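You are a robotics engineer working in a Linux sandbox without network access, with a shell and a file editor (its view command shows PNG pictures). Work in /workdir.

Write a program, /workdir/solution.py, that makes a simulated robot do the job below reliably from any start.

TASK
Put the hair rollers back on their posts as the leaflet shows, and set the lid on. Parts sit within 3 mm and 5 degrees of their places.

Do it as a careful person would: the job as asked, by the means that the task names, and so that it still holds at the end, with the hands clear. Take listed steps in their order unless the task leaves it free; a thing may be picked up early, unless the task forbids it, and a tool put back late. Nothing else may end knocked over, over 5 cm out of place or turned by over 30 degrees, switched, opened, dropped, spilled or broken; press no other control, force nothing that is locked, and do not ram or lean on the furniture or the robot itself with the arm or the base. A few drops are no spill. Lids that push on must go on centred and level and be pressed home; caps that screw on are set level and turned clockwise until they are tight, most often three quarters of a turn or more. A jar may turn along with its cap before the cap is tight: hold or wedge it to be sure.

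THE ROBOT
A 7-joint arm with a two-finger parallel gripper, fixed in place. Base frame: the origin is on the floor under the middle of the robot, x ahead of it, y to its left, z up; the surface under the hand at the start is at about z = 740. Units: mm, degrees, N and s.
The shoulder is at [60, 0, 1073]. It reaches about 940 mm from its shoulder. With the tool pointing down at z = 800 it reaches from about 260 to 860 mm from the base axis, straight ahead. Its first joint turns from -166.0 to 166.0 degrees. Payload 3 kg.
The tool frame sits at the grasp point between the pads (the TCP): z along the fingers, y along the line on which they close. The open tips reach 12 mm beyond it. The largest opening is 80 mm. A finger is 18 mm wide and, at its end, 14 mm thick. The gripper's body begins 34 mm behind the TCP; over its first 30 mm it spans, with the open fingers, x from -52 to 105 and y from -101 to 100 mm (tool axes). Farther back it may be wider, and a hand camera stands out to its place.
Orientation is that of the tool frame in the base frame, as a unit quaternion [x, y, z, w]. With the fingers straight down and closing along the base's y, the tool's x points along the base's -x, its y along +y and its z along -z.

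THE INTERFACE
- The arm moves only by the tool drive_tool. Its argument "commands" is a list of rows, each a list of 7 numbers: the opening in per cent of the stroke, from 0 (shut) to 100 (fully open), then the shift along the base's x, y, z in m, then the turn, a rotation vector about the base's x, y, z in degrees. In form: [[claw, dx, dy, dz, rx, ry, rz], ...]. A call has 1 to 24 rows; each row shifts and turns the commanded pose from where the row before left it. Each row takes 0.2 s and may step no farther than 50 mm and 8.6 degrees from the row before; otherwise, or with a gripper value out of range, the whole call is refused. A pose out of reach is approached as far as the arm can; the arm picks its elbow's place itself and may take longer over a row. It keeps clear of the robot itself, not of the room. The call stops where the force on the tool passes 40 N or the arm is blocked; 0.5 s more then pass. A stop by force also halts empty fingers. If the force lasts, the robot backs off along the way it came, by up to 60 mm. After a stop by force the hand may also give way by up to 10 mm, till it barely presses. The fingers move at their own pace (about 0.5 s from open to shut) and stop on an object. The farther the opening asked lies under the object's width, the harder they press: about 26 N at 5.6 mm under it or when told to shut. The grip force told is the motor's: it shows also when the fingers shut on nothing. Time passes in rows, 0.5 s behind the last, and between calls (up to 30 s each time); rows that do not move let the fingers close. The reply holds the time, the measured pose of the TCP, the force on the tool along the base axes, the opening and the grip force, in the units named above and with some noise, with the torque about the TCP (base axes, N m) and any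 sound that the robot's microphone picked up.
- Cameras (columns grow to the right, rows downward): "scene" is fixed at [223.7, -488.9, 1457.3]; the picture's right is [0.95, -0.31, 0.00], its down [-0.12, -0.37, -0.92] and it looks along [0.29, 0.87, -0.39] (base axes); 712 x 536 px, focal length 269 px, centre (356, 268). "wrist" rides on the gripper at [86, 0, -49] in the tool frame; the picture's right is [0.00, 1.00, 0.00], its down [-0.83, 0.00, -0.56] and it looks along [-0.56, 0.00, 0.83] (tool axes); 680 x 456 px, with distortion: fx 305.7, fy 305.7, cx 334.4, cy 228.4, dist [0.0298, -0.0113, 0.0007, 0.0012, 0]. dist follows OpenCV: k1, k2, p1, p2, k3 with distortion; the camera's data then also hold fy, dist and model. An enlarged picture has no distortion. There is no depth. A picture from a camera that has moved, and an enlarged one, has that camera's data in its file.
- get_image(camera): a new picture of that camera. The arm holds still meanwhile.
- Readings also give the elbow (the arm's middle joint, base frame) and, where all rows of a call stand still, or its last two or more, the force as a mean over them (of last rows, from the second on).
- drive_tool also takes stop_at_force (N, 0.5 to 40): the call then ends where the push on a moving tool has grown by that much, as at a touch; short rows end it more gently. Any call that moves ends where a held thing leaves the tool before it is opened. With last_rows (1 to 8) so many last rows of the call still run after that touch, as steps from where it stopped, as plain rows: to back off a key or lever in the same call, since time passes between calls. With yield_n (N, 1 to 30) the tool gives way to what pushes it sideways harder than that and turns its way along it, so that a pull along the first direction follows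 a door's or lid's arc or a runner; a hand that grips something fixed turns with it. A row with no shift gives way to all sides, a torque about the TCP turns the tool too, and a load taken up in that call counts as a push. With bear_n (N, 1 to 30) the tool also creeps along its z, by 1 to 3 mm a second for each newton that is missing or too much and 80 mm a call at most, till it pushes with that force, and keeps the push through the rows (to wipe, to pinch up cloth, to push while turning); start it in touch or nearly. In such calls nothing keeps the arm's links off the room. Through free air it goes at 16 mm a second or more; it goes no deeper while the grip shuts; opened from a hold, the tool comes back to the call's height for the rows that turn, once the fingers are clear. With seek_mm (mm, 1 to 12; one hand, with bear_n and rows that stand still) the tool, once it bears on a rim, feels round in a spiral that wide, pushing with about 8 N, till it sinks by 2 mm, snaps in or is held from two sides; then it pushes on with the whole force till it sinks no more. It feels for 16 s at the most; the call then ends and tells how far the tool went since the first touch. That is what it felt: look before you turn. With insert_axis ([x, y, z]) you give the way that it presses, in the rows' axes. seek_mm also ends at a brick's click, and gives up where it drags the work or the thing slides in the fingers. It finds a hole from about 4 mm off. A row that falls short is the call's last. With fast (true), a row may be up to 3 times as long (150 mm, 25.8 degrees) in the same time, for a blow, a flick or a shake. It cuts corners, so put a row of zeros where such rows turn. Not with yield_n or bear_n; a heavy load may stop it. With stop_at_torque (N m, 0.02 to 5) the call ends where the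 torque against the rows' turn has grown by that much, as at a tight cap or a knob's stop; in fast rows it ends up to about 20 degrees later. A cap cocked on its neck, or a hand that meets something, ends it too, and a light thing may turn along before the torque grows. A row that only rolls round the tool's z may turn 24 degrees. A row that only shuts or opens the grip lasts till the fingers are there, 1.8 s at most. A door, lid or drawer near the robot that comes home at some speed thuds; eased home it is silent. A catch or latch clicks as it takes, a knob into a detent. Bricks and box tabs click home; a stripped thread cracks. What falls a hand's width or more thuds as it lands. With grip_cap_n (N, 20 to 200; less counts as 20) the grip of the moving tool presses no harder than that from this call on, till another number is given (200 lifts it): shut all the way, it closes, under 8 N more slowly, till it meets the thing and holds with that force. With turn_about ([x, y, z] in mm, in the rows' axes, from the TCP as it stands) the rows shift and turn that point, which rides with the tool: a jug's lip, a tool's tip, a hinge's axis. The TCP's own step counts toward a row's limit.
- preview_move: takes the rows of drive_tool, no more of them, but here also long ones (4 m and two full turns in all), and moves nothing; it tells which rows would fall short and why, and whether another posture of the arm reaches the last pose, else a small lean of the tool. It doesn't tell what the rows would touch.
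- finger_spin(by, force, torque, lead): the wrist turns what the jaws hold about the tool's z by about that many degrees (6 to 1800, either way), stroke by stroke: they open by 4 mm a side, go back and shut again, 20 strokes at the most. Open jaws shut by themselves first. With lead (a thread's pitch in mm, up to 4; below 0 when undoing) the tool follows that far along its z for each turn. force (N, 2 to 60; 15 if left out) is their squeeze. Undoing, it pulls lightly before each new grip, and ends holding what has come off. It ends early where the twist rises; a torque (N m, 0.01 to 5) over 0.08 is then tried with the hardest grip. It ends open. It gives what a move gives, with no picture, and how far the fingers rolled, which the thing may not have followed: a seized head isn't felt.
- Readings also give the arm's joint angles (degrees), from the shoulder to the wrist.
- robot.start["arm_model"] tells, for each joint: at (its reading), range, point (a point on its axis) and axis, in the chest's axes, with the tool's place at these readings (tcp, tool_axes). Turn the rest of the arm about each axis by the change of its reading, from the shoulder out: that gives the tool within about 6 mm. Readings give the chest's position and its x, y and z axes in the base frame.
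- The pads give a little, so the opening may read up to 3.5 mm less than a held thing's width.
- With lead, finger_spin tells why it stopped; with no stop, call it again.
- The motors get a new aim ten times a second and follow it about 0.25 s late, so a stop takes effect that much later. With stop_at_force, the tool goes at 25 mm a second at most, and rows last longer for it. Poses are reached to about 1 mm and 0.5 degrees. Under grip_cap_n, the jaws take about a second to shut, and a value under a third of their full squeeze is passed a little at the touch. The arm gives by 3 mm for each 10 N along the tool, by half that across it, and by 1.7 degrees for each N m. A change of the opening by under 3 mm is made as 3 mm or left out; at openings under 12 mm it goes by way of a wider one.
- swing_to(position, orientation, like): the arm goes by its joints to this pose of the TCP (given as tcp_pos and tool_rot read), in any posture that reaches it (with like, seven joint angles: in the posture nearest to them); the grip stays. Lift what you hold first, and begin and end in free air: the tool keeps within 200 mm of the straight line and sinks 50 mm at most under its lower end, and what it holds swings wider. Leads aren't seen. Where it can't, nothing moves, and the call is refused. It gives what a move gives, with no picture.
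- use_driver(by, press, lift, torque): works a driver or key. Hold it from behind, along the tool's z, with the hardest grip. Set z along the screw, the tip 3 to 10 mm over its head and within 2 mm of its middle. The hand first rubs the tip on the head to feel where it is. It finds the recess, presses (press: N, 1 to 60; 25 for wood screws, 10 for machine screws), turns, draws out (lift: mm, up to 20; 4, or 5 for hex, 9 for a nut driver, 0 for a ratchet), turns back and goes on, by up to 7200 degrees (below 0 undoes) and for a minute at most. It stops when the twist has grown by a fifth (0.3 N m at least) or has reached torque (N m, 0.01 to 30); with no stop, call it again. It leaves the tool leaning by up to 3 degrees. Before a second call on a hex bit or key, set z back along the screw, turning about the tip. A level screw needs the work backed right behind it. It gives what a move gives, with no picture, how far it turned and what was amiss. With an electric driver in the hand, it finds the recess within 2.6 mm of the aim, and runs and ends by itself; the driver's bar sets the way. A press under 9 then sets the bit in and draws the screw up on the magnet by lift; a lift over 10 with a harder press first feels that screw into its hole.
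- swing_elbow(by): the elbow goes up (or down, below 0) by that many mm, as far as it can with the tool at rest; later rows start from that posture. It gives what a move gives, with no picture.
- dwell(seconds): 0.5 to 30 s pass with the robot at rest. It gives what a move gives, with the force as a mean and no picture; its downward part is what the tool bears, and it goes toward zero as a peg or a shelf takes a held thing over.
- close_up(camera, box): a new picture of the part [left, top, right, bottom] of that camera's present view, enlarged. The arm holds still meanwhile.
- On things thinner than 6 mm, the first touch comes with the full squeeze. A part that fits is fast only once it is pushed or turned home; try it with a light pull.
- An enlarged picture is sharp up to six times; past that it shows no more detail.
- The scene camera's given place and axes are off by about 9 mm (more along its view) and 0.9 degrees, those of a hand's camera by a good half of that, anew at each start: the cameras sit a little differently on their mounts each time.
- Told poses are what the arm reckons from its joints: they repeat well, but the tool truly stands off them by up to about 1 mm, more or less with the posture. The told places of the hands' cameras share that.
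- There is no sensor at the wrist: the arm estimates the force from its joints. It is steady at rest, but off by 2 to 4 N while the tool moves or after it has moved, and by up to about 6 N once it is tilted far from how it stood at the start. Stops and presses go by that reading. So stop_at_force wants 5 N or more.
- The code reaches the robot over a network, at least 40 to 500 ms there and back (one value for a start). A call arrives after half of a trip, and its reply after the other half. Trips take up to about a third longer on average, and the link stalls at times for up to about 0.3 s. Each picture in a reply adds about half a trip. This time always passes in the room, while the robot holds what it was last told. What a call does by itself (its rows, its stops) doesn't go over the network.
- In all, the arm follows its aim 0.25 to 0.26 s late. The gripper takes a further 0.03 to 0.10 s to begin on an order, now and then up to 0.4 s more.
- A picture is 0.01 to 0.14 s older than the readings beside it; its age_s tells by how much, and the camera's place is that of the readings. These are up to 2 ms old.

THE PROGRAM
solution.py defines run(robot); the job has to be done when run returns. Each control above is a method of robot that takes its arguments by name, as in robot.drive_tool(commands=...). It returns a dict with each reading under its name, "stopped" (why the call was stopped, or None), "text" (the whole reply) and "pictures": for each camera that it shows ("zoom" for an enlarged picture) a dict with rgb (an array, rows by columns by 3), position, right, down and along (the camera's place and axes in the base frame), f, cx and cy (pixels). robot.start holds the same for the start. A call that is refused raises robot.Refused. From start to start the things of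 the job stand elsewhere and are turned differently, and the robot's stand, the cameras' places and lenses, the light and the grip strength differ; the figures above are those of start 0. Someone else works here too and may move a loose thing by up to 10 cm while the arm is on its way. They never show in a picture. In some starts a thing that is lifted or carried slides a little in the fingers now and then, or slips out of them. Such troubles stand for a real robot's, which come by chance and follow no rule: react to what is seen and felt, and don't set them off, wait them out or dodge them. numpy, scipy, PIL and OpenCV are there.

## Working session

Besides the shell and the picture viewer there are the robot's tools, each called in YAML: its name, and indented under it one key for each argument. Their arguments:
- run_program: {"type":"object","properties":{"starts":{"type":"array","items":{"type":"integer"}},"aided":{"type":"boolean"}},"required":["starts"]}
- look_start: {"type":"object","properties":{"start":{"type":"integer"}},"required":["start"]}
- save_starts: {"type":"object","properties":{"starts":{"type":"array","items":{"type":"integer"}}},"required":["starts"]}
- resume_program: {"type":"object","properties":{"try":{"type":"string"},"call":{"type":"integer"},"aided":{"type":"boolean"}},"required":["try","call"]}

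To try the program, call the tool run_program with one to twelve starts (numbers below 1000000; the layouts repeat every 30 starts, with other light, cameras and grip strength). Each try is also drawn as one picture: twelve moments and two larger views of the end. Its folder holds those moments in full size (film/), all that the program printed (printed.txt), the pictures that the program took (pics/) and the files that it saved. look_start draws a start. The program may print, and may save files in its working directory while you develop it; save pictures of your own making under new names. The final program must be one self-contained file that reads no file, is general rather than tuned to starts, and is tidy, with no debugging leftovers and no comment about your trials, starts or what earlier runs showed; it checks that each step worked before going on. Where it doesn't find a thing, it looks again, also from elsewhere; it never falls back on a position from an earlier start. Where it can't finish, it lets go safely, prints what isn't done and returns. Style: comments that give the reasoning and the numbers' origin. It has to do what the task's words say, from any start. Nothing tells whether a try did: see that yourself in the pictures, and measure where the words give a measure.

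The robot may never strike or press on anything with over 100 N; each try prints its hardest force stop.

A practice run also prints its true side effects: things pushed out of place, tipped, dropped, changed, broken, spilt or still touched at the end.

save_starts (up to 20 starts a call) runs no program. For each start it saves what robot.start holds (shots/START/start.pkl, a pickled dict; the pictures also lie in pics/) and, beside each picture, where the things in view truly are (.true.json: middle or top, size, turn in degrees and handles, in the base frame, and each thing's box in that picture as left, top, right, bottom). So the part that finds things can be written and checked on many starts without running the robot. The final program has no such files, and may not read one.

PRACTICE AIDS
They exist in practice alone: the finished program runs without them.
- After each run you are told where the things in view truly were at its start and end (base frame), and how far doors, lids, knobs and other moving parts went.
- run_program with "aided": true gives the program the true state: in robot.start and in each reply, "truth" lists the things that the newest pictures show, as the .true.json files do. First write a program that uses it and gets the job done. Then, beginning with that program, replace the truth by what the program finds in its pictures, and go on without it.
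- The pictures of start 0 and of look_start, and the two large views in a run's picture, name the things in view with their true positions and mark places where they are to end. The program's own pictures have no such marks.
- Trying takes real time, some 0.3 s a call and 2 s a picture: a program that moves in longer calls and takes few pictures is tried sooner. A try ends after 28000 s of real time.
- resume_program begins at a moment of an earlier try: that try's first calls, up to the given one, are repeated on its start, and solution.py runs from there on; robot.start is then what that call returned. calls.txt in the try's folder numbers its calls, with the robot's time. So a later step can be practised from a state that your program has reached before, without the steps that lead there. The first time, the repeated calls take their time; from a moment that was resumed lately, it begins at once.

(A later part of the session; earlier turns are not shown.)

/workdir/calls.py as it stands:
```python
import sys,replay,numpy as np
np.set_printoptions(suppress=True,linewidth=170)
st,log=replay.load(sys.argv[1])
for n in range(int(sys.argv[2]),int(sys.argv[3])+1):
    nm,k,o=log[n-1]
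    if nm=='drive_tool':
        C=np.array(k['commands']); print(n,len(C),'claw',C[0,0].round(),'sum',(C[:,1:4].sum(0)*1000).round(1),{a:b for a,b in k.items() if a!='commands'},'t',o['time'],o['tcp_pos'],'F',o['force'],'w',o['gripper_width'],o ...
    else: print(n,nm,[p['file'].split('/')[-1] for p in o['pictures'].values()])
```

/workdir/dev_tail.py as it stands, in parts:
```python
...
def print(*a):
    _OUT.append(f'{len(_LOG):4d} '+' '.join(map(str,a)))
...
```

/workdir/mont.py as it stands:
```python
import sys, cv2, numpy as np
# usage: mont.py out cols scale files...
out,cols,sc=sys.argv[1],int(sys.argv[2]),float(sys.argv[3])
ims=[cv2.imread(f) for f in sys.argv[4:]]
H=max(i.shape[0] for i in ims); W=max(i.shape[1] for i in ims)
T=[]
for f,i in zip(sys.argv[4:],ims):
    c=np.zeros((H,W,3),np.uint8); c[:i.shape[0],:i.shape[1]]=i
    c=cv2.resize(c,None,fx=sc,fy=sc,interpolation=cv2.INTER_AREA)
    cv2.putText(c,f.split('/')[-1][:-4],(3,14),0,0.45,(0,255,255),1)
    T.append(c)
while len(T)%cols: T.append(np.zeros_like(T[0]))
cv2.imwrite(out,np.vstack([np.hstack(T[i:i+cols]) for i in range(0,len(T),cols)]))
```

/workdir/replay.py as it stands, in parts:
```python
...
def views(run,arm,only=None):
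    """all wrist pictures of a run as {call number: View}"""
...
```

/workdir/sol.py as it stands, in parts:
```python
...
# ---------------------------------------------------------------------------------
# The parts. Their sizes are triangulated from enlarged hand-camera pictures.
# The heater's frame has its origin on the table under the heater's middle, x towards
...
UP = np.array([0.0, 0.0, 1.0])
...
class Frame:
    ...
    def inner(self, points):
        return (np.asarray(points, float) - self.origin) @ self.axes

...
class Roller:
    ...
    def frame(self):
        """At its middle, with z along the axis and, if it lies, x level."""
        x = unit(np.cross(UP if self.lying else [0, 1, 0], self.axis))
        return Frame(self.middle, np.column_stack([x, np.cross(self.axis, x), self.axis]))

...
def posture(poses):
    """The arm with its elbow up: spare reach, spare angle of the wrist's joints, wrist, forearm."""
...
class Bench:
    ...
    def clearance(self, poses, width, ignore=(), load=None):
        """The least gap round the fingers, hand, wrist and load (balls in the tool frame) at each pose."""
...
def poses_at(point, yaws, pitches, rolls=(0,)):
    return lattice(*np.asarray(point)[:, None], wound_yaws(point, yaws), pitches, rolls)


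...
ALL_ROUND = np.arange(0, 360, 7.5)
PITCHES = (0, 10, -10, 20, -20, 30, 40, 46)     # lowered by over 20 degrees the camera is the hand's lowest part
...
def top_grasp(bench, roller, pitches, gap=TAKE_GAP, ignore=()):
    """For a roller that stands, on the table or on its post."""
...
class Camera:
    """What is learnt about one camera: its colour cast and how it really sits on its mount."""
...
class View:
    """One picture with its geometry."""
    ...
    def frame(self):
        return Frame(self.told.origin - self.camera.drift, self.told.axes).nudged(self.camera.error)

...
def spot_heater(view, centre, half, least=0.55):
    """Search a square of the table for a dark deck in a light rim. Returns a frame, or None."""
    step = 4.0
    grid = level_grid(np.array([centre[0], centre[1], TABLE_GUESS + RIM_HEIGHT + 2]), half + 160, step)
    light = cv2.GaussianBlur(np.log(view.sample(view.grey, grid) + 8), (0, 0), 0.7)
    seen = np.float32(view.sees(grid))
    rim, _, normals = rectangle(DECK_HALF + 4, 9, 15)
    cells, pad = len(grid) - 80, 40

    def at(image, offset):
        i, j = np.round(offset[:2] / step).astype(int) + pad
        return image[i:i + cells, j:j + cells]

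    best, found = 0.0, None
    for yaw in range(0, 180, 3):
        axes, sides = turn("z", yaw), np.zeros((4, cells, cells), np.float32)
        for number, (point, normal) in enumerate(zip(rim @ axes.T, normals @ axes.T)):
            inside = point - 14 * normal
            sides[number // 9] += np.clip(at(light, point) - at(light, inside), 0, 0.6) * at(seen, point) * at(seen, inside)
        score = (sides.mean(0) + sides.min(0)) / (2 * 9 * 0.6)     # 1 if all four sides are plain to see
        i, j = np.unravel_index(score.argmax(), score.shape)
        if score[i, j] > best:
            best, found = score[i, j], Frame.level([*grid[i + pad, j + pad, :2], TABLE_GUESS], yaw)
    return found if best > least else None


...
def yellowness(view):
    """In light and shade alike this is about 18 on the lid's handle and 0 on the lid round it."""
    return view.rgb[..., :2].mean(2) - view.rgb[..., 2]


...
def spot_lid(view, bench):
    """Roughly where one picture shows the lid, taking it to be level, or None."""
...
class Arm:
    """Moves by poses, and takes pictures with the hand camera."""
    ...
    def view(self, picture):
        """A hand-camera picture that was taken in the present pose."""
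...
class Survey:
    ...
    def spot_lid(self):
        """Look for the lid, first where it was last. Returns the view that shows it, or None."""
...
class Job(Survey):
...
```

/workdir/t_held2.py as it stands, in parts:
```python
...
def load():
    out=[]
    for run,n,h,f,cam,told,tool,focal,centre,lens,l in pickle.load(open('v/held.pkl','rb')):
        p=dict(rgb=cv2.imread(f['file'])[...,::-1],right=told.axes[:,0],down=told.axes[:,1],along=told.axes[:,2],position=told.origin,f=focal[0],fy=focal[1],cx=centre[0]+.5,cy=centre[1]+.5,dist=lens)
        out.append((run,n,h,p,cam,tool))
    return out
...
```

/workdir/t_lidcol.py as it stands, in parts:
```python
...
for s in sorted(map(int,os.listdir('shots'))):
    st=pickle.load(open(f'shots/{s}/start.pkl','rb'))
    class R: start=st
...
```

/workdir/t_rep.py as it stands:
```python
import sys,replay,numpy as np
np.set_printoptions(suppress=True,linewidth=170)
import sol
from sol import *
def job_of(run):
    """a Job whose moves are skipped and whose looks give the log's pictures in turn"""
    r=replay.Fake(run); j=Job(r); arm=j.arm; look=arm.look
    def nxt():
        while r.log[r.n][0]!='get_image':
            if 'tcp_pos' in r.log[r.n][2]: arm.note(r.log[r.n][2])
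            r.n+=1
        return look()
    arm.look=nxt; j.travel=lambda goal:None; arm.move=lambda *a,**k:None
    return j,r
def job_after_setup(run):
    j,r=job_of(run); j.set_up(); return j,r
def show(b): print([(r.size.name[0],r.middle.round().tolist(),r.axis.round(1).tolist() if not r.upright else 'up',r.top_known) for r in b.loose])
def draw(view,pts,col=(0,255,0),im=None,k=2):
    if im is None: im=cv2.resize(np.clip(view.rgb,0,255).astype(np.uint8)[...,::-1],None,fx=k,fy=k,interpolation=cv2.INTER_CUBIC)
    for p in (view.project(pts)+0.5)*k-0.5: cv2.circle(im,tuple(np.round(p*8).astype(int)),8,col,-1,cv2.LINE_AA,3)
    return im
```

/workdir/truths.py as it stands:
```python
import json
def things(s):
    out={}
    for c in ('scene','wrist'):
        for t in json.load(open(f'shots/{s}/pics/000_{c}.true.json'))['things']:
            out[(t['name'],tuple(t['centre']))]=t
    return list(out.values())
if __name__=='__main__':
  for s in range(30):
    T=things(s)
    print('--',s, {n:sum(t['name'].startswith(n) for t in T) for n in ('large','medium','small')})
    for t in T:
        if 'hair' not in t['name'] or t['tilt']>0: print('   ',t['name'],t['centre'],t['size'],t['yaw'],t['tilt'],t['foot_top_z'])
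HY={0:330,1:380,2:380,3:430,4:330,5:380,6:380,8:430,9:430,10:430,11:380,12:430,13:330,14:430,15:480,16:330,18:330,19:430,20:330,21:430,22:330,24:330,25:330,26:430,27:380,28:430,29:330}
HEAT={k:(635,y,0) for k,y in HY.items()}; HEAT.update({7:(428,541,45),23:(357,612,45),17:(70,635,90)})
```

save_starts:
  starts: [41,60,61,62,63,64,65,66,67,68,69,70,71,72,73,74,75,76,77,78]

```text
shots/41: start.pkl, pics/000_scene.true.json, pics/000_wrist.true.json
shots/60: start.pkl, pics/000_scene.true.json, pics/000_wrist.true.json
shots/61: start.pkl, pics/000_scene.true.json, pics/000_wrist.true.json
shots/62: start.pkl, pics/000_scene.true.json, pics/000_wrist.true.json
shots/63: start.pkl, pics/000_scene.true.json, pics/000_wrist.true.json
shots/64: start.pkl, pics/000_scene.true.json, pics/000_wrist.true.json
shots/65: start.pkl, pics/000_scene.true.json, pics/000_wrist.true.json
shots/66: start.pkl, pics/000_scene.true.json, pics/000_wrist.true.json
shots/67: start.pkl, pics/000_scene.true.json, pics/000_wrist.true.json
shots/68: start.pkl, pics/000_scene.true.json, pics/000_wrist.true.json
shots/69: start.pkl, pics/000_scene.true.json, pics/000_wrist.true.json
shots/70: start.pkl, pics/000_scene.true.json, pics/000_wrist.true.json
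shots/71: start.pkl, pics/000_scene.true.json, pics/000_wrist.true.json
shots/72: start.pkl, pics/000_scene.true.json, pics/000_wrist.true.json
shots/73: start.pkl, pics/000_scene.true.json, pics/000_wrist.true.json
shots/74: start.pkl, pics/000_scene.true.json, pics/000_wrist.true.json
shots/75: start.pkl, pics/000_scene.true.json, pics/000_wrist.true.json
shots/76: start.pkl, pics/000_scene.true.json, pics/000_wrist.true.json
shots/77: start.pkl, pics/000_scene.true.json, pics/000_wrist.true.json
shots/78: start.pkl, pics/000_scene.true.json, pics/000_wrist.true.json
```

save_starts:
  starts: [79,80,81,82,83,84,85,86,87,88,89,90,91,92,93,94,95,96,97,98]

```text
shots/79: start.pkl, pics/000_scene.true.json, pics/000_wrist.true.json
shots/80: start.pkl, pics/000_scene.true.json, pics/000_wrist.true.json
shots/81: start.pkl, pics/000_scene.true.json, pics/000_wrist.true.json
shots/82: start.pkl, pics/000_scene.true.json, pics/000_wrist.true.json
shots/83: start.pkl, pics/000_scene.true.json, pics/000_wrist.true.json
shots/84: start.pkl, pics/000_scene.true.json, pics/000_wrist.true.json
shots/85: start.pkl, pics/000_scene.true.json, pics/000_wrist.true.json
shots/86: start.pkl, pics/000_scene.true.json, pics/000_wrist.true.json
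shots/87: start.pkl, pics/000_scene.true.json, pics/000_wrist.true.json
shots/88: start.pkl, pics/000_scene.true.json, pics/000_wrist.true.json
shots/89: start.pkl, pics/000_scene.true.json, pics/000_wrist.true.json
shots/90: start.pkl, pics/000_scene.true.json, pics/000_wrist.true.json
shots/91: start.pkl, pics/000_scene.true.json, pics/000_wrist.true.json
shots/92: start.pkl, pics/000_scene.true.json, pics/000_wrist.true.json
shots/93: start.pkl, pics/000_scene.true.json, pics/000_wrist.true.json
shots/94: start.pkl, pics/000_scene.true.json, pics/000_wrist.true.json
shots/95: start.pkl, pics/000_scene.true.json, pics/000_wrist.true.json
shots/96: start.pkl, pics/000_scene.true.json, pics/000_wrist.true.json
shots/97: start.pkl, pics/000_scene.true.json, pics/000_wrist.true.json
shots/98: start.pkl, pics/000_scene.true.json, pics/000_wrist.true.json
```

```bash
cd /workdir; cat > t_spot.py <<'E'
import pickle,sys,os,numpy as np,sol,inspect
from sol import *
from truths import HEAT
src=inspect.getsource(sol.spot_heater).replace("return found if best > least else None","return found,best")
exec(src,sol.__dict__); sp=sol.spot_heater
class R: pass
for s in sorted(map(int,os.listdir('shots'))):
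    r=R(); r.start=pickle.load(open(f'shots/{s}/start.pkl','rb')); arm=Arm(r); P=r.start['pictures']
    v=arm.view(P['wrist']); out=[]
    for f,b in (sp(View(P['scene'],Camera()),(250,250),650), sp(v,v.frame.origin,550)):
        out.append(f'{b:.2f} {np.hypot(*(f.origin[:2]-HEAT[s%30][:2])):4.0f}')
    print(s,' | '.join(out),end='   ' if s%3<2 else '\n',flush=True)
E
time python t_spot.py
```

```text
0 0.73   29 | 0.49   10   1 0.65   11 | 0.37  653   2 0.88    3 | 0.49   12
3 0.85    7 | 0.50    3   4 0.77   12 | 0.50    5   5 0.66    8 | 0.39  663
6 0.66    6 | 0.49    3   7 0.75   11 | 0.63    1   8 0.89    5 | 0.64    9
9 0.61    6 | 0.50    6   10 0.63   13 | 0.59    6   11 0.65    4 | 0.64   11
12 0.81    8 | 0.49   10   13 0.74   19 | 0.42   13   14 0.69   19 | 0.36  264
15 0.62   12 | 0.38    3   16 0.53   17 | 0.54    6   17 0.91    7 | 0.33   15
18 0.68   15 | 0.53    3   19 0.90    5 | 0.57   10   20 0.71   19 | 0.39  548
21 0.45   29 | 0.46   15   22 0.64   11 | 0.62    3   23 0.74    9 | 0.52  618
24 0.47   17 | 0.45   11   25 0.52   14 | 0.37  536   26 0.39   18 | 0.62   13
27 0.86    6 | 0.52    5   28 0.85    4 | 0.43  613   29 0.74   16 | 0.35    8
41 0.53   20 | 0.48    4
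60 0.56   17 | 0.75    8   61 0.85   12 | 0.65    3   62 0.81    8 | 0.33  512
63 0.76    8 | 0.35  673   64 0.58    5 | 0.42  647   65 0.69    6 | 0.32  570
66 0.67   32 | 0.56    9   67 0.69    4 | 0.41    7   68 0.53   19 | 0.55   15
69 0.83   16 | 0.40   38   70 0.72   24 | 0.46   14   71 0.52   23 | 0.46    6
72 0.84    5 | 0.42  649   73 0.56   25 | 0.37  653   74 0.86   16 | 0.33  589
75 0.60   16 | 0.38  661   76 0.81    5 | 0.36  651   77 0.92    4 | 0.41    1
78 0.77   18 | 0.36   10   79 0.87    7 | 0.78    3   80 0.76    6 | 0.44    4
81 0.77    8 | 0.40  660   82 0.82    7 | 0.40    7   83 0.86   12 | 0.51    3
84 0.56    2 | 0.55    7   85 0.43   26 | 0.59    8   86 0.94    7 | 0.41  655
87 0.72   13 | 0.48   14   88 0.87    7 | 0.67    9   89 0.48   13 | 0.46    1
90 0.69    2 | 0.46    7   91 0.72   17 | 0.45   11   92 0.72    5 | 0.37  549
93 0.78   16 | 0.35  534   94 0.81    6 | 0.33    6   95 0.67    8 | 0.34  752
96 0.60    3 | 0.34  485   97 0.69   14 | 0.46   12   98 0.51   21 | 0.36  765
real	0m46.604s
user	0m45.286s
sys	0m1.088s
```

```bash
cd /workdir; cat > t_a.py <<'E'
from t_rep import *
import cv2
j,r=job_after_setup('019_start30'); b=j.bench; show(b)
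print('leaflet',b.leaflet and (b.site.inner(b.leaflet.origin).round(1), b.leaflet.yaw))
ro=[x for x in b.loose if x.middle[0]>900][0]
print(ro.middle, b.site.inner(ro.middle))
print(top_grasp(b,ro,PITCHES))
poses=poses_at(ro.middle+UP*23,ALL_ROUND,PITCHES)
sp,sa,_,_=posture(poses); g=b.clearance(poses,36.6+12,[ro])
ok=(sp>-10)&(sa>5)
for p,a,c,d in sorted(zip(poses[ok].tolist(),sp[ok],sa[ok],g[ok]),key=lambda t:-t[3])[:12]: print(np.round(p),a.round(),c.round(),d.round(1))
E
python t_a.py; ls runs/019_start30; python mont.py v/m.png 2 1 runs/019_start30/pics/000_scene.png $(ls runs/019_start30/pics/*wrist.png | sed -n '3p;6p;7p')
```

```text
  refit [-1.9  5.3 -0. ] -0.1 0.91
posts [np.float32(8.7), np.float32(3.8)] [635.  330.3 740.1] [ 8.95 -2.87  3.84  0.13 -0.44 -0.06] 0.09713164668951234
[('s', [664.0, 161.0, 771.0], 'up', True), ('m', [697.0, -2.0, 771.0], 'up', True), ('l', [783.0, 252.0, 771.0], 'up', True), ('s', [674.0, 110.0, 771.0], 'up', True), ('m', [785.0, 188.0, 771.0], 'up', True), ('m', [527.0, 161.0, 771.0], 'up', True), ('s', [559.0, 87.0, 771.0], 'up', True), ('l', [431.0, 187.0, 771.0], 'up', True), ('l', [421.0, 106.0, 771.0], 'up', True), ('s', [510.0, 76.0, 771.0], 'up', True), ('l', [919.0, 133.0, 771.0], 'up', True), ('s', [732.0, 81.0, 753.0], [0.3, 0.9, 0.0], False), ('m', [846.0, 87.0, 755.0], [1.0, -0.2, 0.0], True)]
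leaflet (array([197.4,  62.3,   5.2]), np.float64(-0.080503315966102))
[919.26273262 133.19274424 771.06117436] [ 284.19587605 -197.20671376   31.00015238]
None
[ 919.  133.  794. -120.   46.    0.] -2.0 6.0 14.1
[919. 133. 794. 210.  20.   0.] -10.0 5.0 -8.8
[919. 133. 794.  30. -20.   0.] -10.0 75.0 -8.8
[919. 133. 794. 195.  46.   0.] 31.0 15.0 -9.3
[919. 133. 794. 202.  30.   0.] 13.0 10.0 -9.8
[919. 133. 794. 195.  40.   0.] 27.0 18.0 -11.6
[919. 133. 794.  22. -20.   0.] -7.0 74.0 -15.2
[919. 133. 794. 202.  20.   0.] -7.0 14.0 -15.2
[919. 133. 794. 188.  46.   0.] 31.0 24.0 -16.0
[919. 133. 794. 195.  30.   0.] 14.0 20.0 -16.3
[919. 133. 794. 188.  40.   0.] 27.0 31.0 -18.5
[919. 133. 794.  15. -20.   0.] -6.0 73.0 -22.1
calls.txt
film
film.png
log.pkl
out.txt
pics
printed.txt
solution.py
```

View /workdir/v/m.png

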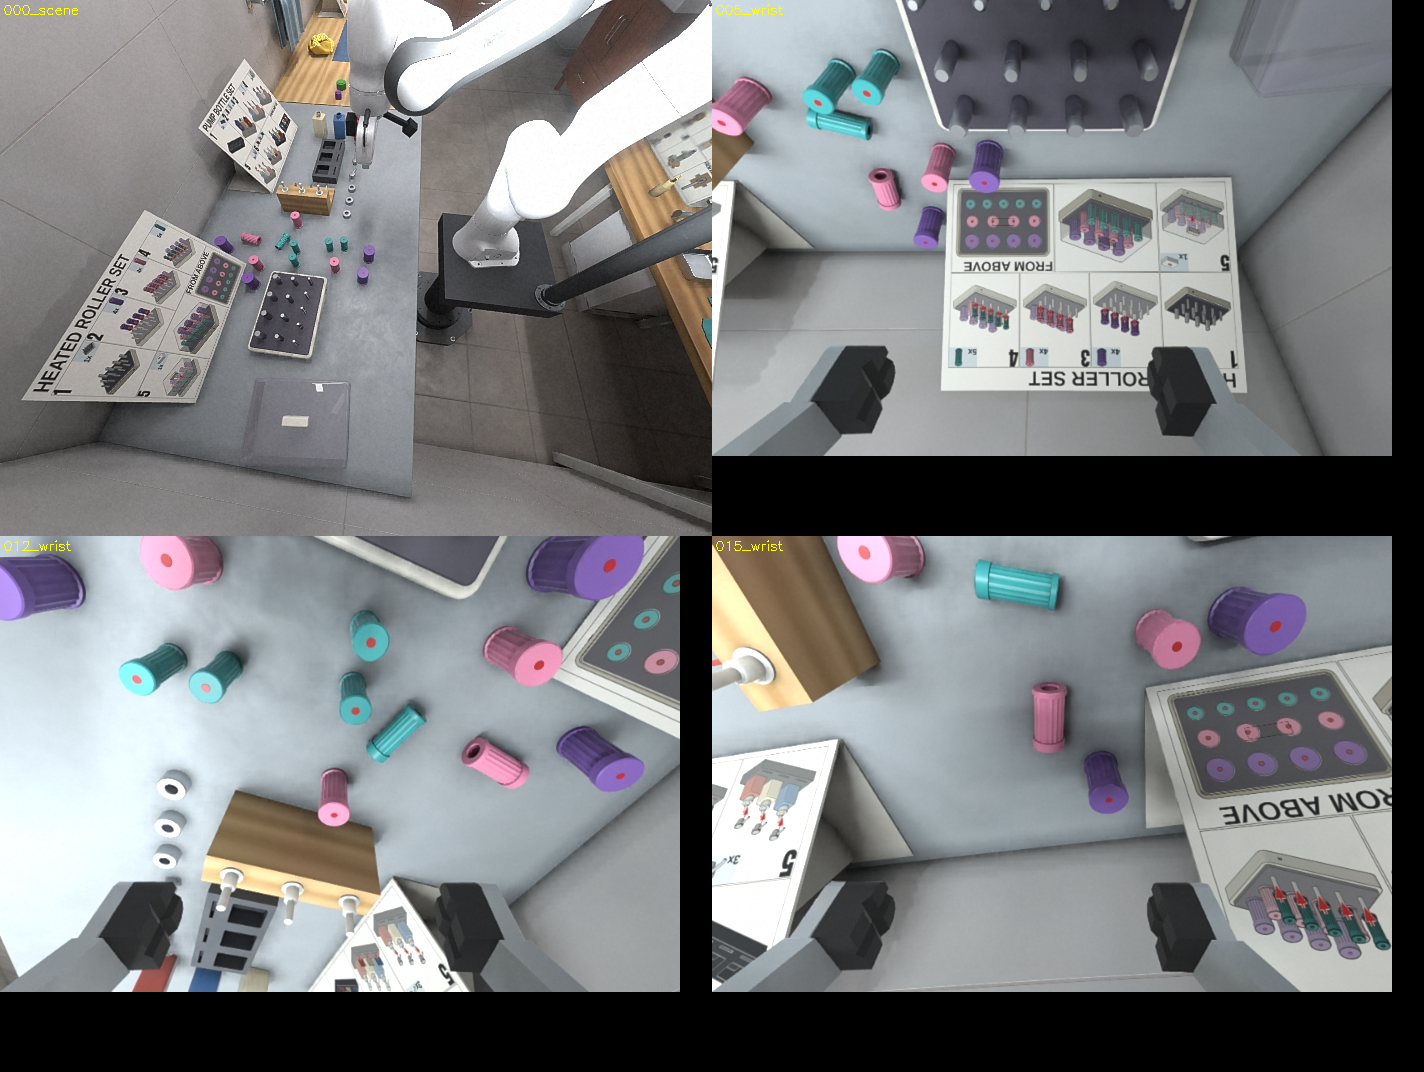

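```bash
cd /workdir; python - <<'E'
from truths import *
for s in (0,60,90,8,68,98,11,41,71):
    print(s,[(t['name'][0],t['centre'][:2],t['tilt']) for t in things(s) if t['centre'][0]>830])
E
cat t_plan.py; grep -n "take large\|take medium" runs/*_start0/out.txt | head -20
```

```text
0 [('l', [919.0, 133.0], 0), ('m', [845.0, 87.0], 90)]
60 [('l', [919.0, 133.0], 0), ('m', [846.0, 86.0], 90)]
90 [('l', [919.0, 133.0], 0), ('m', [845.0, 87.0], 90)]
8 [('l', [880.0, 217.0], 0), ('m', [884.0, 140.0], 90)]
68 [('l', [880.0, 217.0], 0), ('m', [884.0, 141.0], 90)]
98 [('l', [880.0, 217.0], 0), ('m', [884.0, 140.0], 90)]
11 [('l', [871.0, 172.0], 0)]
41 [('l', [871.0, 172.0], 0)]
71 [('l', [871.0, 172.0], 0)]
from sol import *
from truths import *
import time,sys
def bench_of(s):
    x,y,a=HEAT[s]; b=Bench(Frame.level([x,y,740],a))
    for t in things(s):
        if 'hair' in t['name']:
            sz=[z for z in SIZES if t['name'].startswith(z.name)][0]
            c=np.array(t['centre'],float)
            if t['tilt']: c[2]=740+sz.radius
            b.loose.append(Roller(sz,c,turn('z',t['yaw']-90)[:,0] if t['tilt'] else UP))
        if 'lid' in t['name']: b.lid=Frame.level([*t['centre'][:2],740],t['yaw'])
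    return b
if __name__=='__main__':
  for s in (map(int,sys.argv[1:]) if sys.argv[1:] else range(30)):
    b=bench_of(s); out=[]; t0=time.time()
    for n,seat in enumerate(seats(b.heater)):
        c=[r for r in b.loose if r.size is seat.size]
        g=[(mounting_grasp(b,r,seat),r) for r in c if r.upright]; g=[x for x in g if x[0]]
        if g:
            G,r=min(g,key=lambda x:x[0].cost)
            if G.cost>14 or abs(G.pose[4])>20: out.append(f'{n}:p{G.pose[4]:.0f}c{G.cost:.0f}')
        else:
            r=c[0]
            if r.upright: out.append(f'{n}:NOSTAND {b.heater.inner(r.middle).round()}')
            else:
                G=standing_up_grasp(b,r); C=carrying_grasp(b,r)
                out.append(f'{n}:L '+(f'su{G.cost:.0f} ' if G else '')+(f'[{C.pose[4]:.0f},{C.pose[5]:.0f},{"end" if C.span>60 else "x"},c{C.cost:.0f}]' if C else f'NONE {b.heater.inner(r.middle).round()}'))
        b.loose.remove(r); b.filled.add(n)
    G=lid_grasp(b,b.lid)
    if G: out.append(f'lid p{G.pose[4]:.0f} c{G.cost:.0f}')
    else:
        D=lid_drag(b); out.append(f'drag {D and (D[0][3:].round(),D[1].round())} {b.heater.inner(b.lid.origin).round()}')
    print(s,' '.join(out),f'{time.time()-t0:.0f}s',flush=True)grep: runs/*_start0/out.txt: No such file or directory
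```

```bash
cd /workdir; sed -n '/^  6[0-9] /,/^ 10[0-9] /p' runs/019_start38/out.txt | cut -c1-170; echo ...; tail -22 runs/019_start38/out.txt | cut -c1-170; python calls.py 019_start38 70 80
```

```text
  60  take large [881. 217. 771.] [0. 0. 1.] True [881. 217. 794.  23. -20.   0.] 9
  66   load 38.0 foot [ 0.8 -0.1  0.6] top [-1.6 -0.1  1.6] 0.86
  66   heater [-0.2 -0.7  0. ] 0.63
  68   mount 3 [686. 345. 835.  52. -20.   0.] 2.1
  73  take medium [508. 264. 771.] [0. 0. 1.] True [508. 264. 794.  30.   0.   0.] 0
  78    [stopped: stopped in row 6: the held thing left the tool; the commanded pose is now the measured one]
  78 Setback: the arm did not get where it was sent (stopped in row 6: the held thing left the tool; the commanded pose is now the measured one)
  93   refit [-0.   0.2  0. ] 0.0 0.81
  93   stock [0, 1, 2, 3] [('s', [728.0, 198.0, 753.0], [0.2, 1.0, -0.0]), ('s', [361.0, 259.0, 771.0], [-0.0, 0.0, -1.0]), ('m', [498.0, 195.0, 755.0], [-0.4, 0.9, 0.0])
  96  take medium [600. 183. 771.] [0. 0. 1.] True [600. 183. 794.  15.   0.   0.] 0
 102   load 30.4 foot [ 1.3 -0.1 -0.5] top [ 0.1 -0.1 -0.4] 0.92
...
 375   load 25.4 foot [0.1 0.1 0.6] top [0.6 0.1 0.1] 1.0
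 378   load 25.4 foot [-0.2  0.1  0.8] top [-0.2  0.1  0.8] 0.91
 379   down [653. 186. 792.  60. -45.   0.] 3.4 [654.9 190.8 771.6] [-0.  0.  1.]
 384  take small [655. 191. 771.] [0. 0. 1.] True [655. 191. 794.  15.   0.   0.] 1
 390   load 25.4 foot [ 0.6 -0.1  0.9] top [-3.6 -0.1  1.1] 0.89
 390   heater [ 0.1 -0.5  0. ] 0.76
 392   mount 12 [582. 337. 837.  38.  -4.   0.] 5.5
 396   refit [-0.4 -0.4 -0. ] -0.2 0.54
 398   load 24.8 foot [0.6 0.  0.4] top [-0.6  0.   0.5] 0.85
 398   heater [ 0.  -0.4  0. ] 0.77
 400   mount 12 [582. 337. 837.  45.  -4.   0.] 1.7
 407   refit [-0.  -0.2  0. ] 0.0 0.56
 417  lid at [257.8 -11.2 -32.9] [-92.9  -0.   -0. ]
 417  drag [559. 680. 831. 232.  20.   0.] [-180.  -15.   -0.]
 421   touch 8.010222921941464 [-0.9  1.4  0. ]
 422   dragged [-173.9  -10.2   -0.3   -0.1    0.8   -0. ] [ 2.7  1.  16.7]
 444 Setback: the lid's handle does not fit the pictures
 458 Setback: the lid's handle does not fit the pictures
 484 Setback: the lid's handle does not fit the pictures
 499 Setback: the lid is not to be seen
 524 Setback: the lid's handle does not fit the pictures
 525 Not done: the lid is not on.
70 7 claw 53.0 sum [ 0. -0. 65.] {} t 162.6 [685.8, 344.8, 897.6] F [-0.7, 1.4, -0.3] w 42.9 0.0 
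71 get_image ['088_wrist.png']
72 11 claw 100.0 sum [-177.3  -80.1  -38.4] {} t 169.7 [508.4, 265.6, 858.9] F [0.6, 1.6, 1.2] w 79.9 0.0 
73 get_image ['091_wrist.png']
74 3 claw 53.0 sum [ -0.1  -1.3 -19.7] {} t 172.9 [508.5, 264.0, 838.7] F [0.1, 2.7, -1.3] w 42.9 0.1 
75 9 claw 53.0 sum [ -0.2   0.2 -44.5] {'stop_at_force': 8.0} t 175.3 [508.2, 264.4, 795.1] F [1.1, 0.5, 0.3] w 42.9 0.1 
76 5 claw 44.0 sum [0. 0. 0.] {'grip_cap_n': 30.0} t 177.3 [508.1, 264.3, 795.0] F [0.3, -0.2, -0.8] w 31.0 29.4 
77 4 claw 0.0 sum [-0.1  0.1 30. ] {} t 178.7 [508.8, 263.7, 825.3] F [-0.4, 0.5, 1.2] w 31.0 29.4 
78 16 claw 0.0 sum [124.5 250.6  85.7] {} t 180.7 [522.2, 291.1, 925.3] F [0.0, 0.9, -0.4] w 0.0 28.8 stopped in row 6: the held thing left the tool; the commanded pose is now the measured one
79 2 claw 0.0 sum [0. 0. 0.] {} t 181.7 [522.2, 290.9, 925.4] F [0.0, 1.4, -0.1] w 0.0 28.5 
80 2 claw 8.0 sum [0. 0. 0.] {} t 182.7 [522.2, 290.9, 925.4] F [-0.1, 1.2, 0.0] w 5.9 0.1 
```

```bash
cd /workdir; python calls.py 019_start38 408 446 | grep get_image | tr '\n' ' '; grep -n "small" runs/019_start38/out.txt | cut -c1-150
```

```text
409 get_image ['455_wrist.png'] 411 get_image ['457_wrist.png'] 413 get_image ['459_wrist.png'] 415 get_image ['461_wrist.png'] 417 get_image ['463_wrist.png'] 428 get_image ['475_wrist.png'] 430 get_image ['477_wrist.png'] 432 get_image ['479_wrist.png'] 434 get_image ['481_wrist.png'] 436 get_image ['483_wrist.png'] 438 get_image ['485_wrist.png'] 440 get_image ['487_wrist.png'] 442 get_image ['489_wrist.png'] 444 get_image ['492_wrist.png'] 58: 221  take small [579. 244. 771.] [0. 0. 1.] True [579. 244. 794.  23.   0.   0.] 1
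78: 284  take small [416. 551. 771.] [0. 0. 1.] True [416. 551. 794.  60.   0.   0.] 1
86: 305  take small [361. 259. 771.] [0. 0. 1.] True [361. 259. 794.  38.   0.   0.] 1
91: 320  take small [576. 136. 771.] [0. 0. 1.] True [576. 136. 794. -15.   0.   0.] 1
95: 335  take small [645. 123. 771.] [0. 0. 1.] True [645. 123. 794. -52.   0.   0.] 1
99: 353  take small [728. 197. 753.] [-0.2 -1.  -0. ] True [728. 197. 756.  77.   0.   0.] 2
103: 369  take small [686. 160. 753.] [-0.7  0.7  0. ] True [672. 175. 758. 135.  45.   0.] 8
107: 384  take small [655. 191. 771.] [0. 0. 1.] True [655. 191. 794.  15.   0.   0.] 1
```

```bash
cd /workdir; python mont.py v/m.png 3 0.72 runs/019_start38/pics/{459,461,475,477,479,481,483,485,487}_wrist.png; python calls.py 019_start38 421 430 | cut -c1-200
```

```text
421 7 claw 0.0 sum [  0.5  -0.7 -32.8] {'stop_at_force': 8.0} t 883.3 [559.3, 680.5, 830.8] F [-0.9, 1.4, 0.0] w 0.0 0.3 stopped in row 7: the force on the tool changed by as much as was asked; the co
422 23 claw 0.0 sum [-180.   -14.9   -0. ] {'bear_n': 10} t 888.5 [385.5, 670.2, 830.5] F [2.7, 1.0, 16.7] w 0.0 0.1 
423 2 claw 0.0 sum [ 0.  0. 40.] {} t 889.5 [382.3, 669.1, 860.2] F [-1.1, 1.0, 0.2] w 0.0 0.0 
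424 2 claw 0.0 sum [ 3.2  1.1 10.3] {} t 890.5 [385.9, 670.2, 870.4] F [-0.6, 0.3, -0.2] w 0.0 0.1 
425 24 claw 100.0 sum [ 22.9   1.1 116.6] {} t 895.9 [407.7, 671.0, 987.2] F [0.6, 1.9, -1.5] w 79.9 0.1 
426 24 claw 100.0 sum [24.9  1.2 67.5] {} t 901.3 [431.5, 669.8, 1053.7] F [0.7, -0.1, -1.3] w 79.9 0.1 
427 2 claw 100.0 sum [1.  0.  2.8] {} t 902.3 [432.6, 670.6, 1056.8] F [-0.9, 1.1, -0.4] w 79.9 0.0 
428 get_image ['475_wrist.png']
429 4 claw 100.0 sum [64.2 -0.1 -9.7] {} t 903.9 [496.3, 670.1, 1047.9] F [0.3, 1.8, -0.2] w 79.9 0.1 
430 get_image ['477_wrist.png']
```

View /workdir/v/m.png

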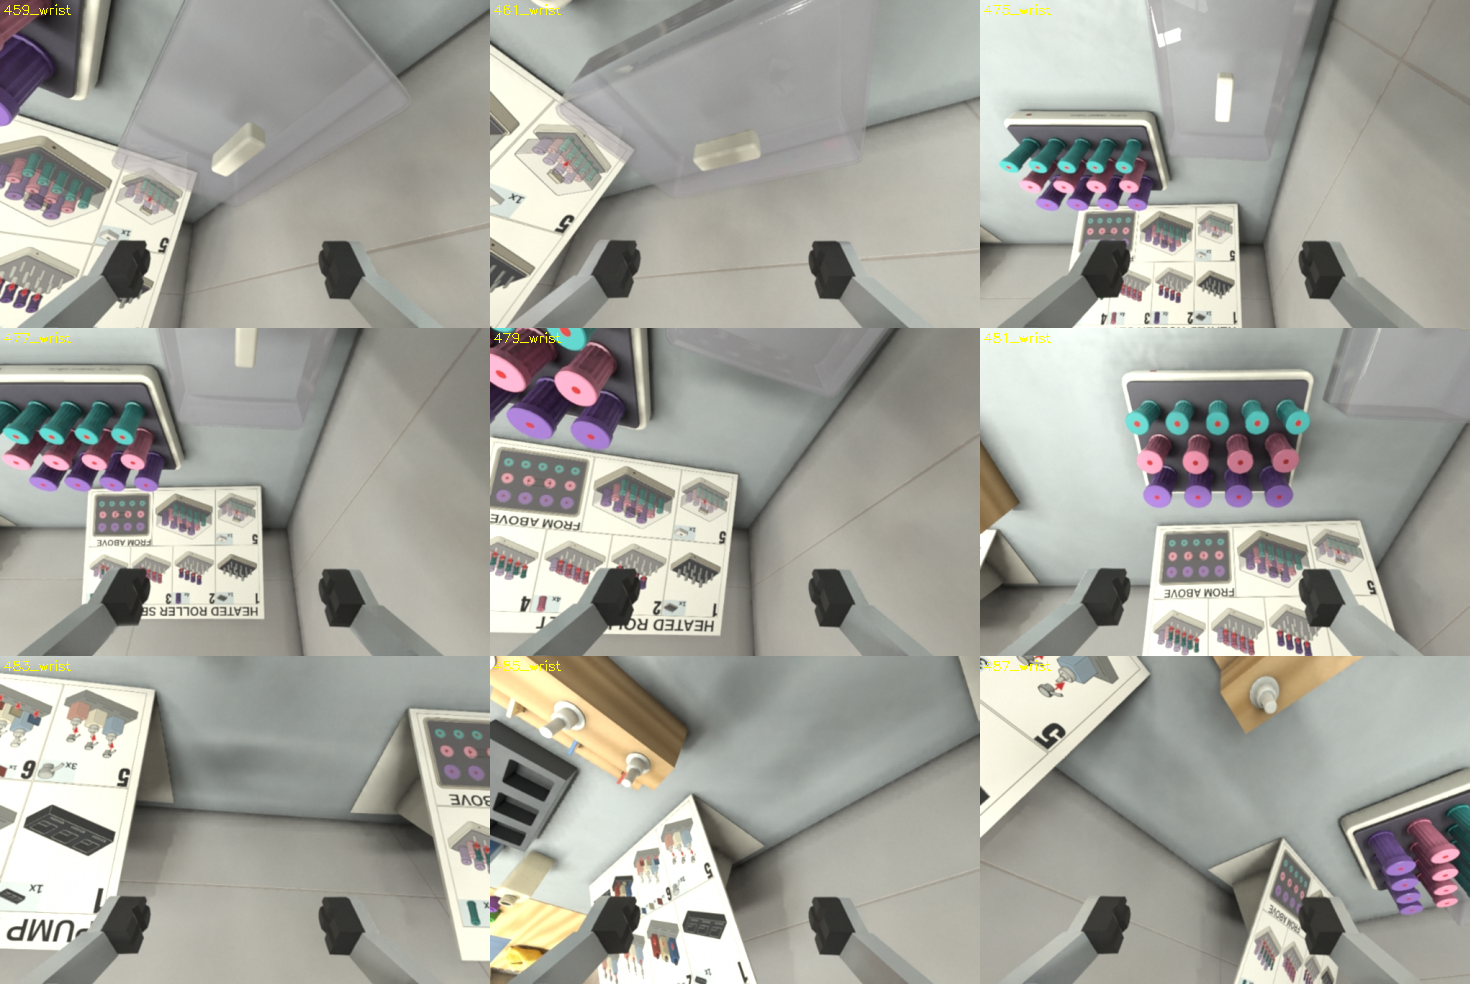

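```bash
cd /workdir; cat > t_a.py <<'E'
from t_rep import *
import cv2
Job.spot_lid=lambda s:None
j,r=job_after_setup('019_start38'); b=j.bench
V=replay.views('019_start38',j.arm,only={409,413,428,430,432,434,436,438})
print(j.arm.camera.gains)
ims=[]
for n,v in V.items():
    l=spot_lid(v,b); print(n,v.file[-14:],l and (l.origin.round(),l.yaw))
    ims.append(np.hstack([np.clip(v.rgb[...,::-1],0,255),np.repeat(np.clip(yellowness(v)*8+40,0,255)[...,None],3,2)]))
v=V[428]; raw=cv2.imread(v.file)[...,::-1]
print(raw[100:170:8,340]); print(raw[135,325:356:2])
cv2.imwrite('v/m.png',np.vstack([ims[2],ims[6]]))
E
python t_a.py
```

```text
  refit [-4.4  0.6 -0. ] 0.1 0.91
posts [np.float32(9.4), np.float32(3.8)] [635.3 430.3 740.2] [ 3.21 -2.52 -4.21 -0.23 -0.21 -0.15] 0.05241919943190154
[1.0134003 0.9776422 1.0099801]
409 /455_wrist.png None
413 /459_wrist.png (array([642., 688., 740.]), np.float64(0.0))
428 /475_wrist.png None
430 /477_wrist.png None
432 /479_wrist.png None
434 /481_wrist.png (array([819.,  68., 793.]), np.float64(160.0))
436 /483_wrist.png None
438 /485_wrist.png None
[[174 175 165]
 [209 207 186]
 [255 255 248]
 [255 255 255]
 [254 254 254]
 [255 255 255]
 [255 255 255]
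 [255 255 255]
 [255 255 255]]
[[183 185 183]
 [200 200 192]
 [255 255 251]
 [255 255 255]
 [253 253 253]
 [254 254 254]
 [254 255 254]
 [254 255 254]
 [253 254 254]
 [255 254 255]
 [254 255 253]
 [255 255 245]
 [213 211 193]
 [175 174 168]
 [173 176 174]
 [173 175 174]][ WARN:0@27.635] global loadsave.cpp:1063 imwrite_ Unsupported depth image for selected encoder is fallbacked to CV_8U.
```

View /workdir/v/m.png

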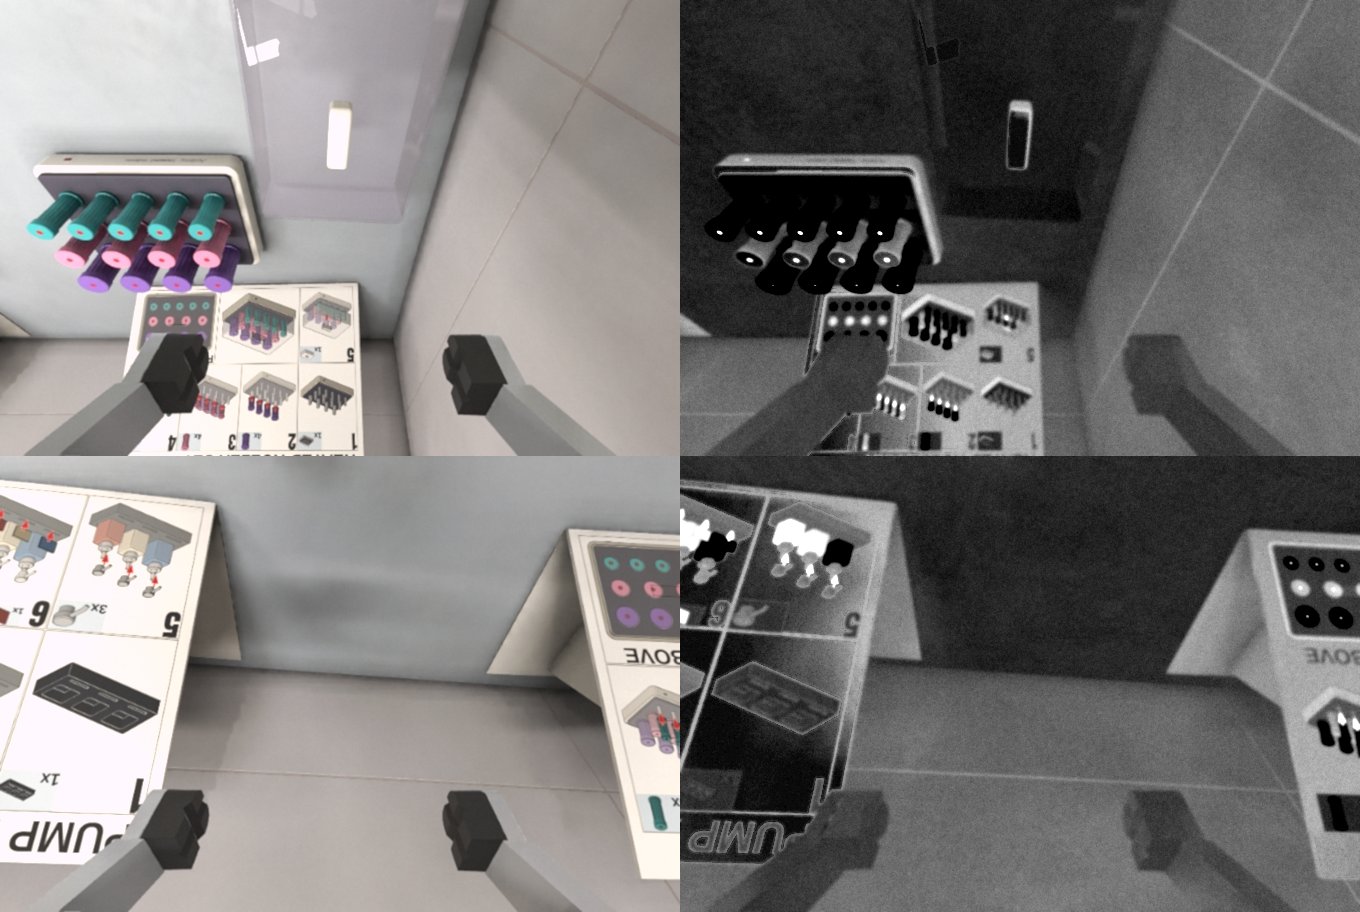

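```bash
cd /workdir; python - <<'E'
import glob,pickle,numpy as np
from truths import HEAT
for f in sorted(glob.glob('runs/*/log.pkl')):
    st,log=pickle.load(open(f,'rb')); s=int(f.split('start')[1].split('/')[0].split('_')[0])
    lifts=sum(1 for nm,k,o in log if k.get('grip_cap_n'))
    ev=[]
    for n,(nm,k,o) in enumerate(log,1):
        if o.get('stopped') and 'left the tool' in o['stopped']:
            m=max(i for i in range(n) if log[i][0]=='drive_tool' and log[i][1]['commands'][0][0]>0)
            ev.append((n,np.round(np.array(o['tcp_pos'])-[*HEAT[s%30][:2],740]).tolist(),'from',np.round(np.array(log[m][2]['tcp_pos'])-[*HEAT[s%30][:2],740]).tolist(),round(o['time']-log[m][2]['time'],1)))
    if lifts or ev: print(f.split('/')[1],lifts,ev)
E
grep -h -A3 "Setback" runs/019_start4[578]/out.txt runs/019_start5*/out.txt | cut -c1-220 | grep -v "load\|heater \[" | head -50
```

```text
 175 Setback: the arm did not get where it was sent (stopped in row 4: the held thing left the tool; the commanded pose is now the measured one)
 190   refit [ 0.1 -0.  -0. ] -0.0 0.75
 190   stock [0, 1, 2, 3, 4, 5, 6, 7] [('s', [729.0, 268.0, 752.0], [0.0, -1.0, 0.0]), ('s', [478.0, 400.0, 752.0], [-0.1, 1.0, -0.0])] 5
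 193  take small [543. 231. 770.] [0. 0. 1.] True [543. 231. 793.  23.   0.   0.] 1
--
  50 Setback: the fingers closed to 0.0 mm, on a part that is 37 mm wide
  65   refit [ 0. -0. -0.] -0.0 0.88
  65   stock [0, 1] [('s', [290.0, 721.0, 753.0], [-1.0, 0.2, -0.0]), ('m', [403.0, 760.0, 755.0], [-0.1, 1.0, -0.0])] 11
  68  take large [277. 597. 771.] [0. 0. 1.] True [277. 597. 794. 105.   0.   0.] 1
--
 222 Setback: the roller does not go down on its post
 228   down [-22. 410. 796.  75.  -5.   0.] 2.6 [-19.1 415.1 770.6] [-0.  0.  1.]
--
 284 Setback: the roller does not go down on its post
 290   down [158. 410. 796.  75.  -5.   0.] 2.3 [159.7 415.3 770.3] [0. 0. 1.]
--
 346 Setback: the roller does not go down on its post
 352   down [159. 411. 795.  75.  -4.   0.] 2.6 [159.8 414.4 770.6] [-0.  0.  1.]
--
 408 Setback: the roller does not go down on its post
 414   down [159. 411. 795.  75.  -5.   0.] 2.6 [160.9 414.9 770.7] [ 0.01 -0.    1.  ]
--
 472 Setback: the roller does not go down on its post
 478   down [159. 411. 795.  75.  -4.   0.] 2.7 [160.7 415.2 770.8] [-0.01 -0.    1.  ]
--
 534 Setback: the roller does not go down on its post
 538 Not done: 4 of the rollers are not on their posts.
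 538 Not done: the lid is not on.
--
  51 Setback: the fingers closed to 0.0 mm, on a part that is 37 mm wide
  66   refit [-0.3 -0.1 -0. ] 0.1 0.83
  66   stock [0, 1] [('s', [733.0, 133.0, 753.0], [0.2, -1.0, -0.0]), ('m', [879.0, 109.0, 755.0], [0.9, -0.4, 0.0])] 11
  69  take large [479.  59. 771.] [0. 0. 1.] True [479.  59. 794.   7.   0.   0.] 0
--
 298 Setback: the roller does not go down on its post
 304   down [502.  89. 796.  15.  -4.   0.] 3.0 [506.9  90.5 771.1] [-0. -0.  1.]
--
 346 Setback: the roller does not go down on its post
 352   down [502.  90. 796.  15.  -4.   0.] 2.2 [506.1  91.4 770.3] [-0. -0.  1.]
--
  92 Setback: the roller does not go down on its post
--
 240 Setback: the roller does not go down on its post
 246   down [414. 358. 793.  45.  -4.  -0.] 2.9 [416.2 360.1 770.3] [0. 0. 1.]
--
 237 Setback: the roller does not go down on its post
 243   down [411. 208. 796.  30.  -4.  -0.] 1.7 [415.5 209.7 770.6] [-0. -0.  1.]
--
 333 Setback: the roller does not go down on its post
 339   down [531.  89. 797.  15.  -4.   0.] 2.2 [535.   90.4 771. ] [0. 0. 1.]Traceback (most recent call last):
  File "<stdin>", line 5, in <module>
  File "<stdin>", line 5, in <genexpr>
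ValueError: not enough values to unpack (expected 3, got 2)
```

```bash
cd /workdir; cat > slips.py <<'E'
import glob,pickle,sys,numpy as np
from truths import HEAT
tot=0
for f in sorted(glob.glob(f'runs/{sys.argv[1] if sys.argv[1:] else ""}*/log.pkl')):
    st,log=pickle.load(open(f,'rb')); s=int(f.split('start')[1].split('/')[0].split('_')[0])
    if not log or len(log[0])!=3: continue
    lifts=sum(1 for nm,k,o in log if k.get('grip_cap_n')); tot+=lifts
    ev=[]
    for n,(nm,k,o) in enumerate(log,1):
        if o.get('stopped') and 'left the tool' in o['stopped']:
            m=max(i for i in range(n) if log[i][0]=='drive_tool' and log[i][1]['commands'][0][0]>0)
            ev.append((n,np.round(np.array(o['tcp_pos'])-[*HEAT[s%30][:2],740]).tolist(),'from',np.round(np.array(log[m][2]['tcp_pos'])-[*HEAT[s%30][:2],740]).tolist(),round(o['time']-log[m][2]['time'],1)))
    if lifts or ev: print(f.split('/')[1],lifts,ev)
print(tot)
E
python slips.py; grep -B2 "closed to 0.0" runs/019_start4[78]/out.txt | cut -c1-200;  python calls.py 019_start47 45 50 | cut -c1-200; python calls.py 019_start48 46 51 | cut -c1-200
```

```text
011_start2 0 [(43, [120.0, -128.0, 186.0], 'from', [167.0, -238.0, 54.0], 5.9)]
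013_start13 0 [(25, [-204.0, -317.0, 84.0], 'from', [-204.0, -317.0, 55.0], 3.2), (128, [15.0, -334.0, 185.0], 'from', [15.0, -342.0, 55.0], 4.5)]
013_start3 0 [(44, [-202.0, -216.0, 169.0], 'from', [-202.0, -216.0, 55.0], 5.6)]
016_start13 144 []
017_start13 1 []
018_start1 1 []
018_start15 1 []
018_start23 1 []
018_start8 4 []
019_start30 3 []
019_start38 21 [(78, [-113.0, -139.0, 185.0], 'from', [-127.0, -166.0, 55.0], 3.4)]
019_start45 21 [(175, [-142.0, -130.0, 169.0], 'from', [-142.0, -130.0, 53.0], 2.6)]
019_start47 18 []
019_start48 20 []
019_start50 19 []
019_start59 21 []
275
runs/019_start47/out.txt-  42   mount 1 [ 43. 686. 836. 135.   0.   0.] 1.9
runs/019_start47/out.txt-  47  take large [252. 666. 771.] [0. 0. 1.] True [252. 666. 794.  52.   0.   0.] 1
runs/019_start47/out.txt:  50 Setback: the fingers closed to 0.0 mm, on a part that is 37 mm wide
--
runs/019_start48/out.txt-  43   mount 1 [687. 359. 835.  45.   0.   0.] 1.8
runs/019_start48/out.txt-  48  take large [432.  94. 771.] [0. 0. 1.] True [432.  94. 794.  15.   0.   0.] 0
runs/019_start48/out.txt:  51 Setback: the fingers closed to 0.0 mm, on a part that is 37 mm wide
45 get_image ['057_wrist.png']
46 21 claw 100.0 sum [209.4 -19.2 -39.9] {} t 126.1 [252.0, 666.4, 859.6] F [0.2, -0.1, -2.1] w 80.0 0.0 
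47 get_image ['060_wrist.png']
48 3 claw 61.0 sum [  0.3  -0.6 -20.4] {} t 129.4 [252.0, 665.6, 838.8] F [-0.4, 0.6, -2.3] w 49.0 0.0 
49 9 claw 61.0 sum [  0.4   0.2 -44.7] {'stop_at_force': 8.0} t 131.7 [252.2, 666.0, 793.7] F [0.1, 0.4, -0.1] w 49.0 0.1 
50 5 claw 52.0 sum [0. 0. 0.] {'grip_cap_n': 30.0} t 133.7 [252.2, 666.0, 793.7] F [0.2, 0.2, -0.3] w 0.0 18.3 
46 get_image ['058_wrist.png']
47 14 claw 100.0 sum [-255.  -265.7  -38.1] {} t 126.7 [431.4, 93.0, 859.0] F [0.5, 0.4, 1.5] w 79.9 0.1 
48 get_image ['061_wrist.png']
49 3 claw 61.0 sum [  0.4   0.6 -19.9] {} t 129.9 [432.3, 94.1, 839.2] F [0.9, -0.3, 0.9] w 49.0 0.1 
50 10 claw 61.0 sum [ -0.4  -0.3 -45.1] {'stop_at_force': 8.0} t 132.5 [432.3, 93.6, 794.7] F [0.3, 0.8, -0.2] w 49.0 0.0 
51 5 claw 52.0 sum [0. 0. 0.] {'grip_cap_n': 30.0} t 134.5 [432.2, 93.6, 794.6] F [0.2, 0.8, -0.2] w 0.0 17.4 
```

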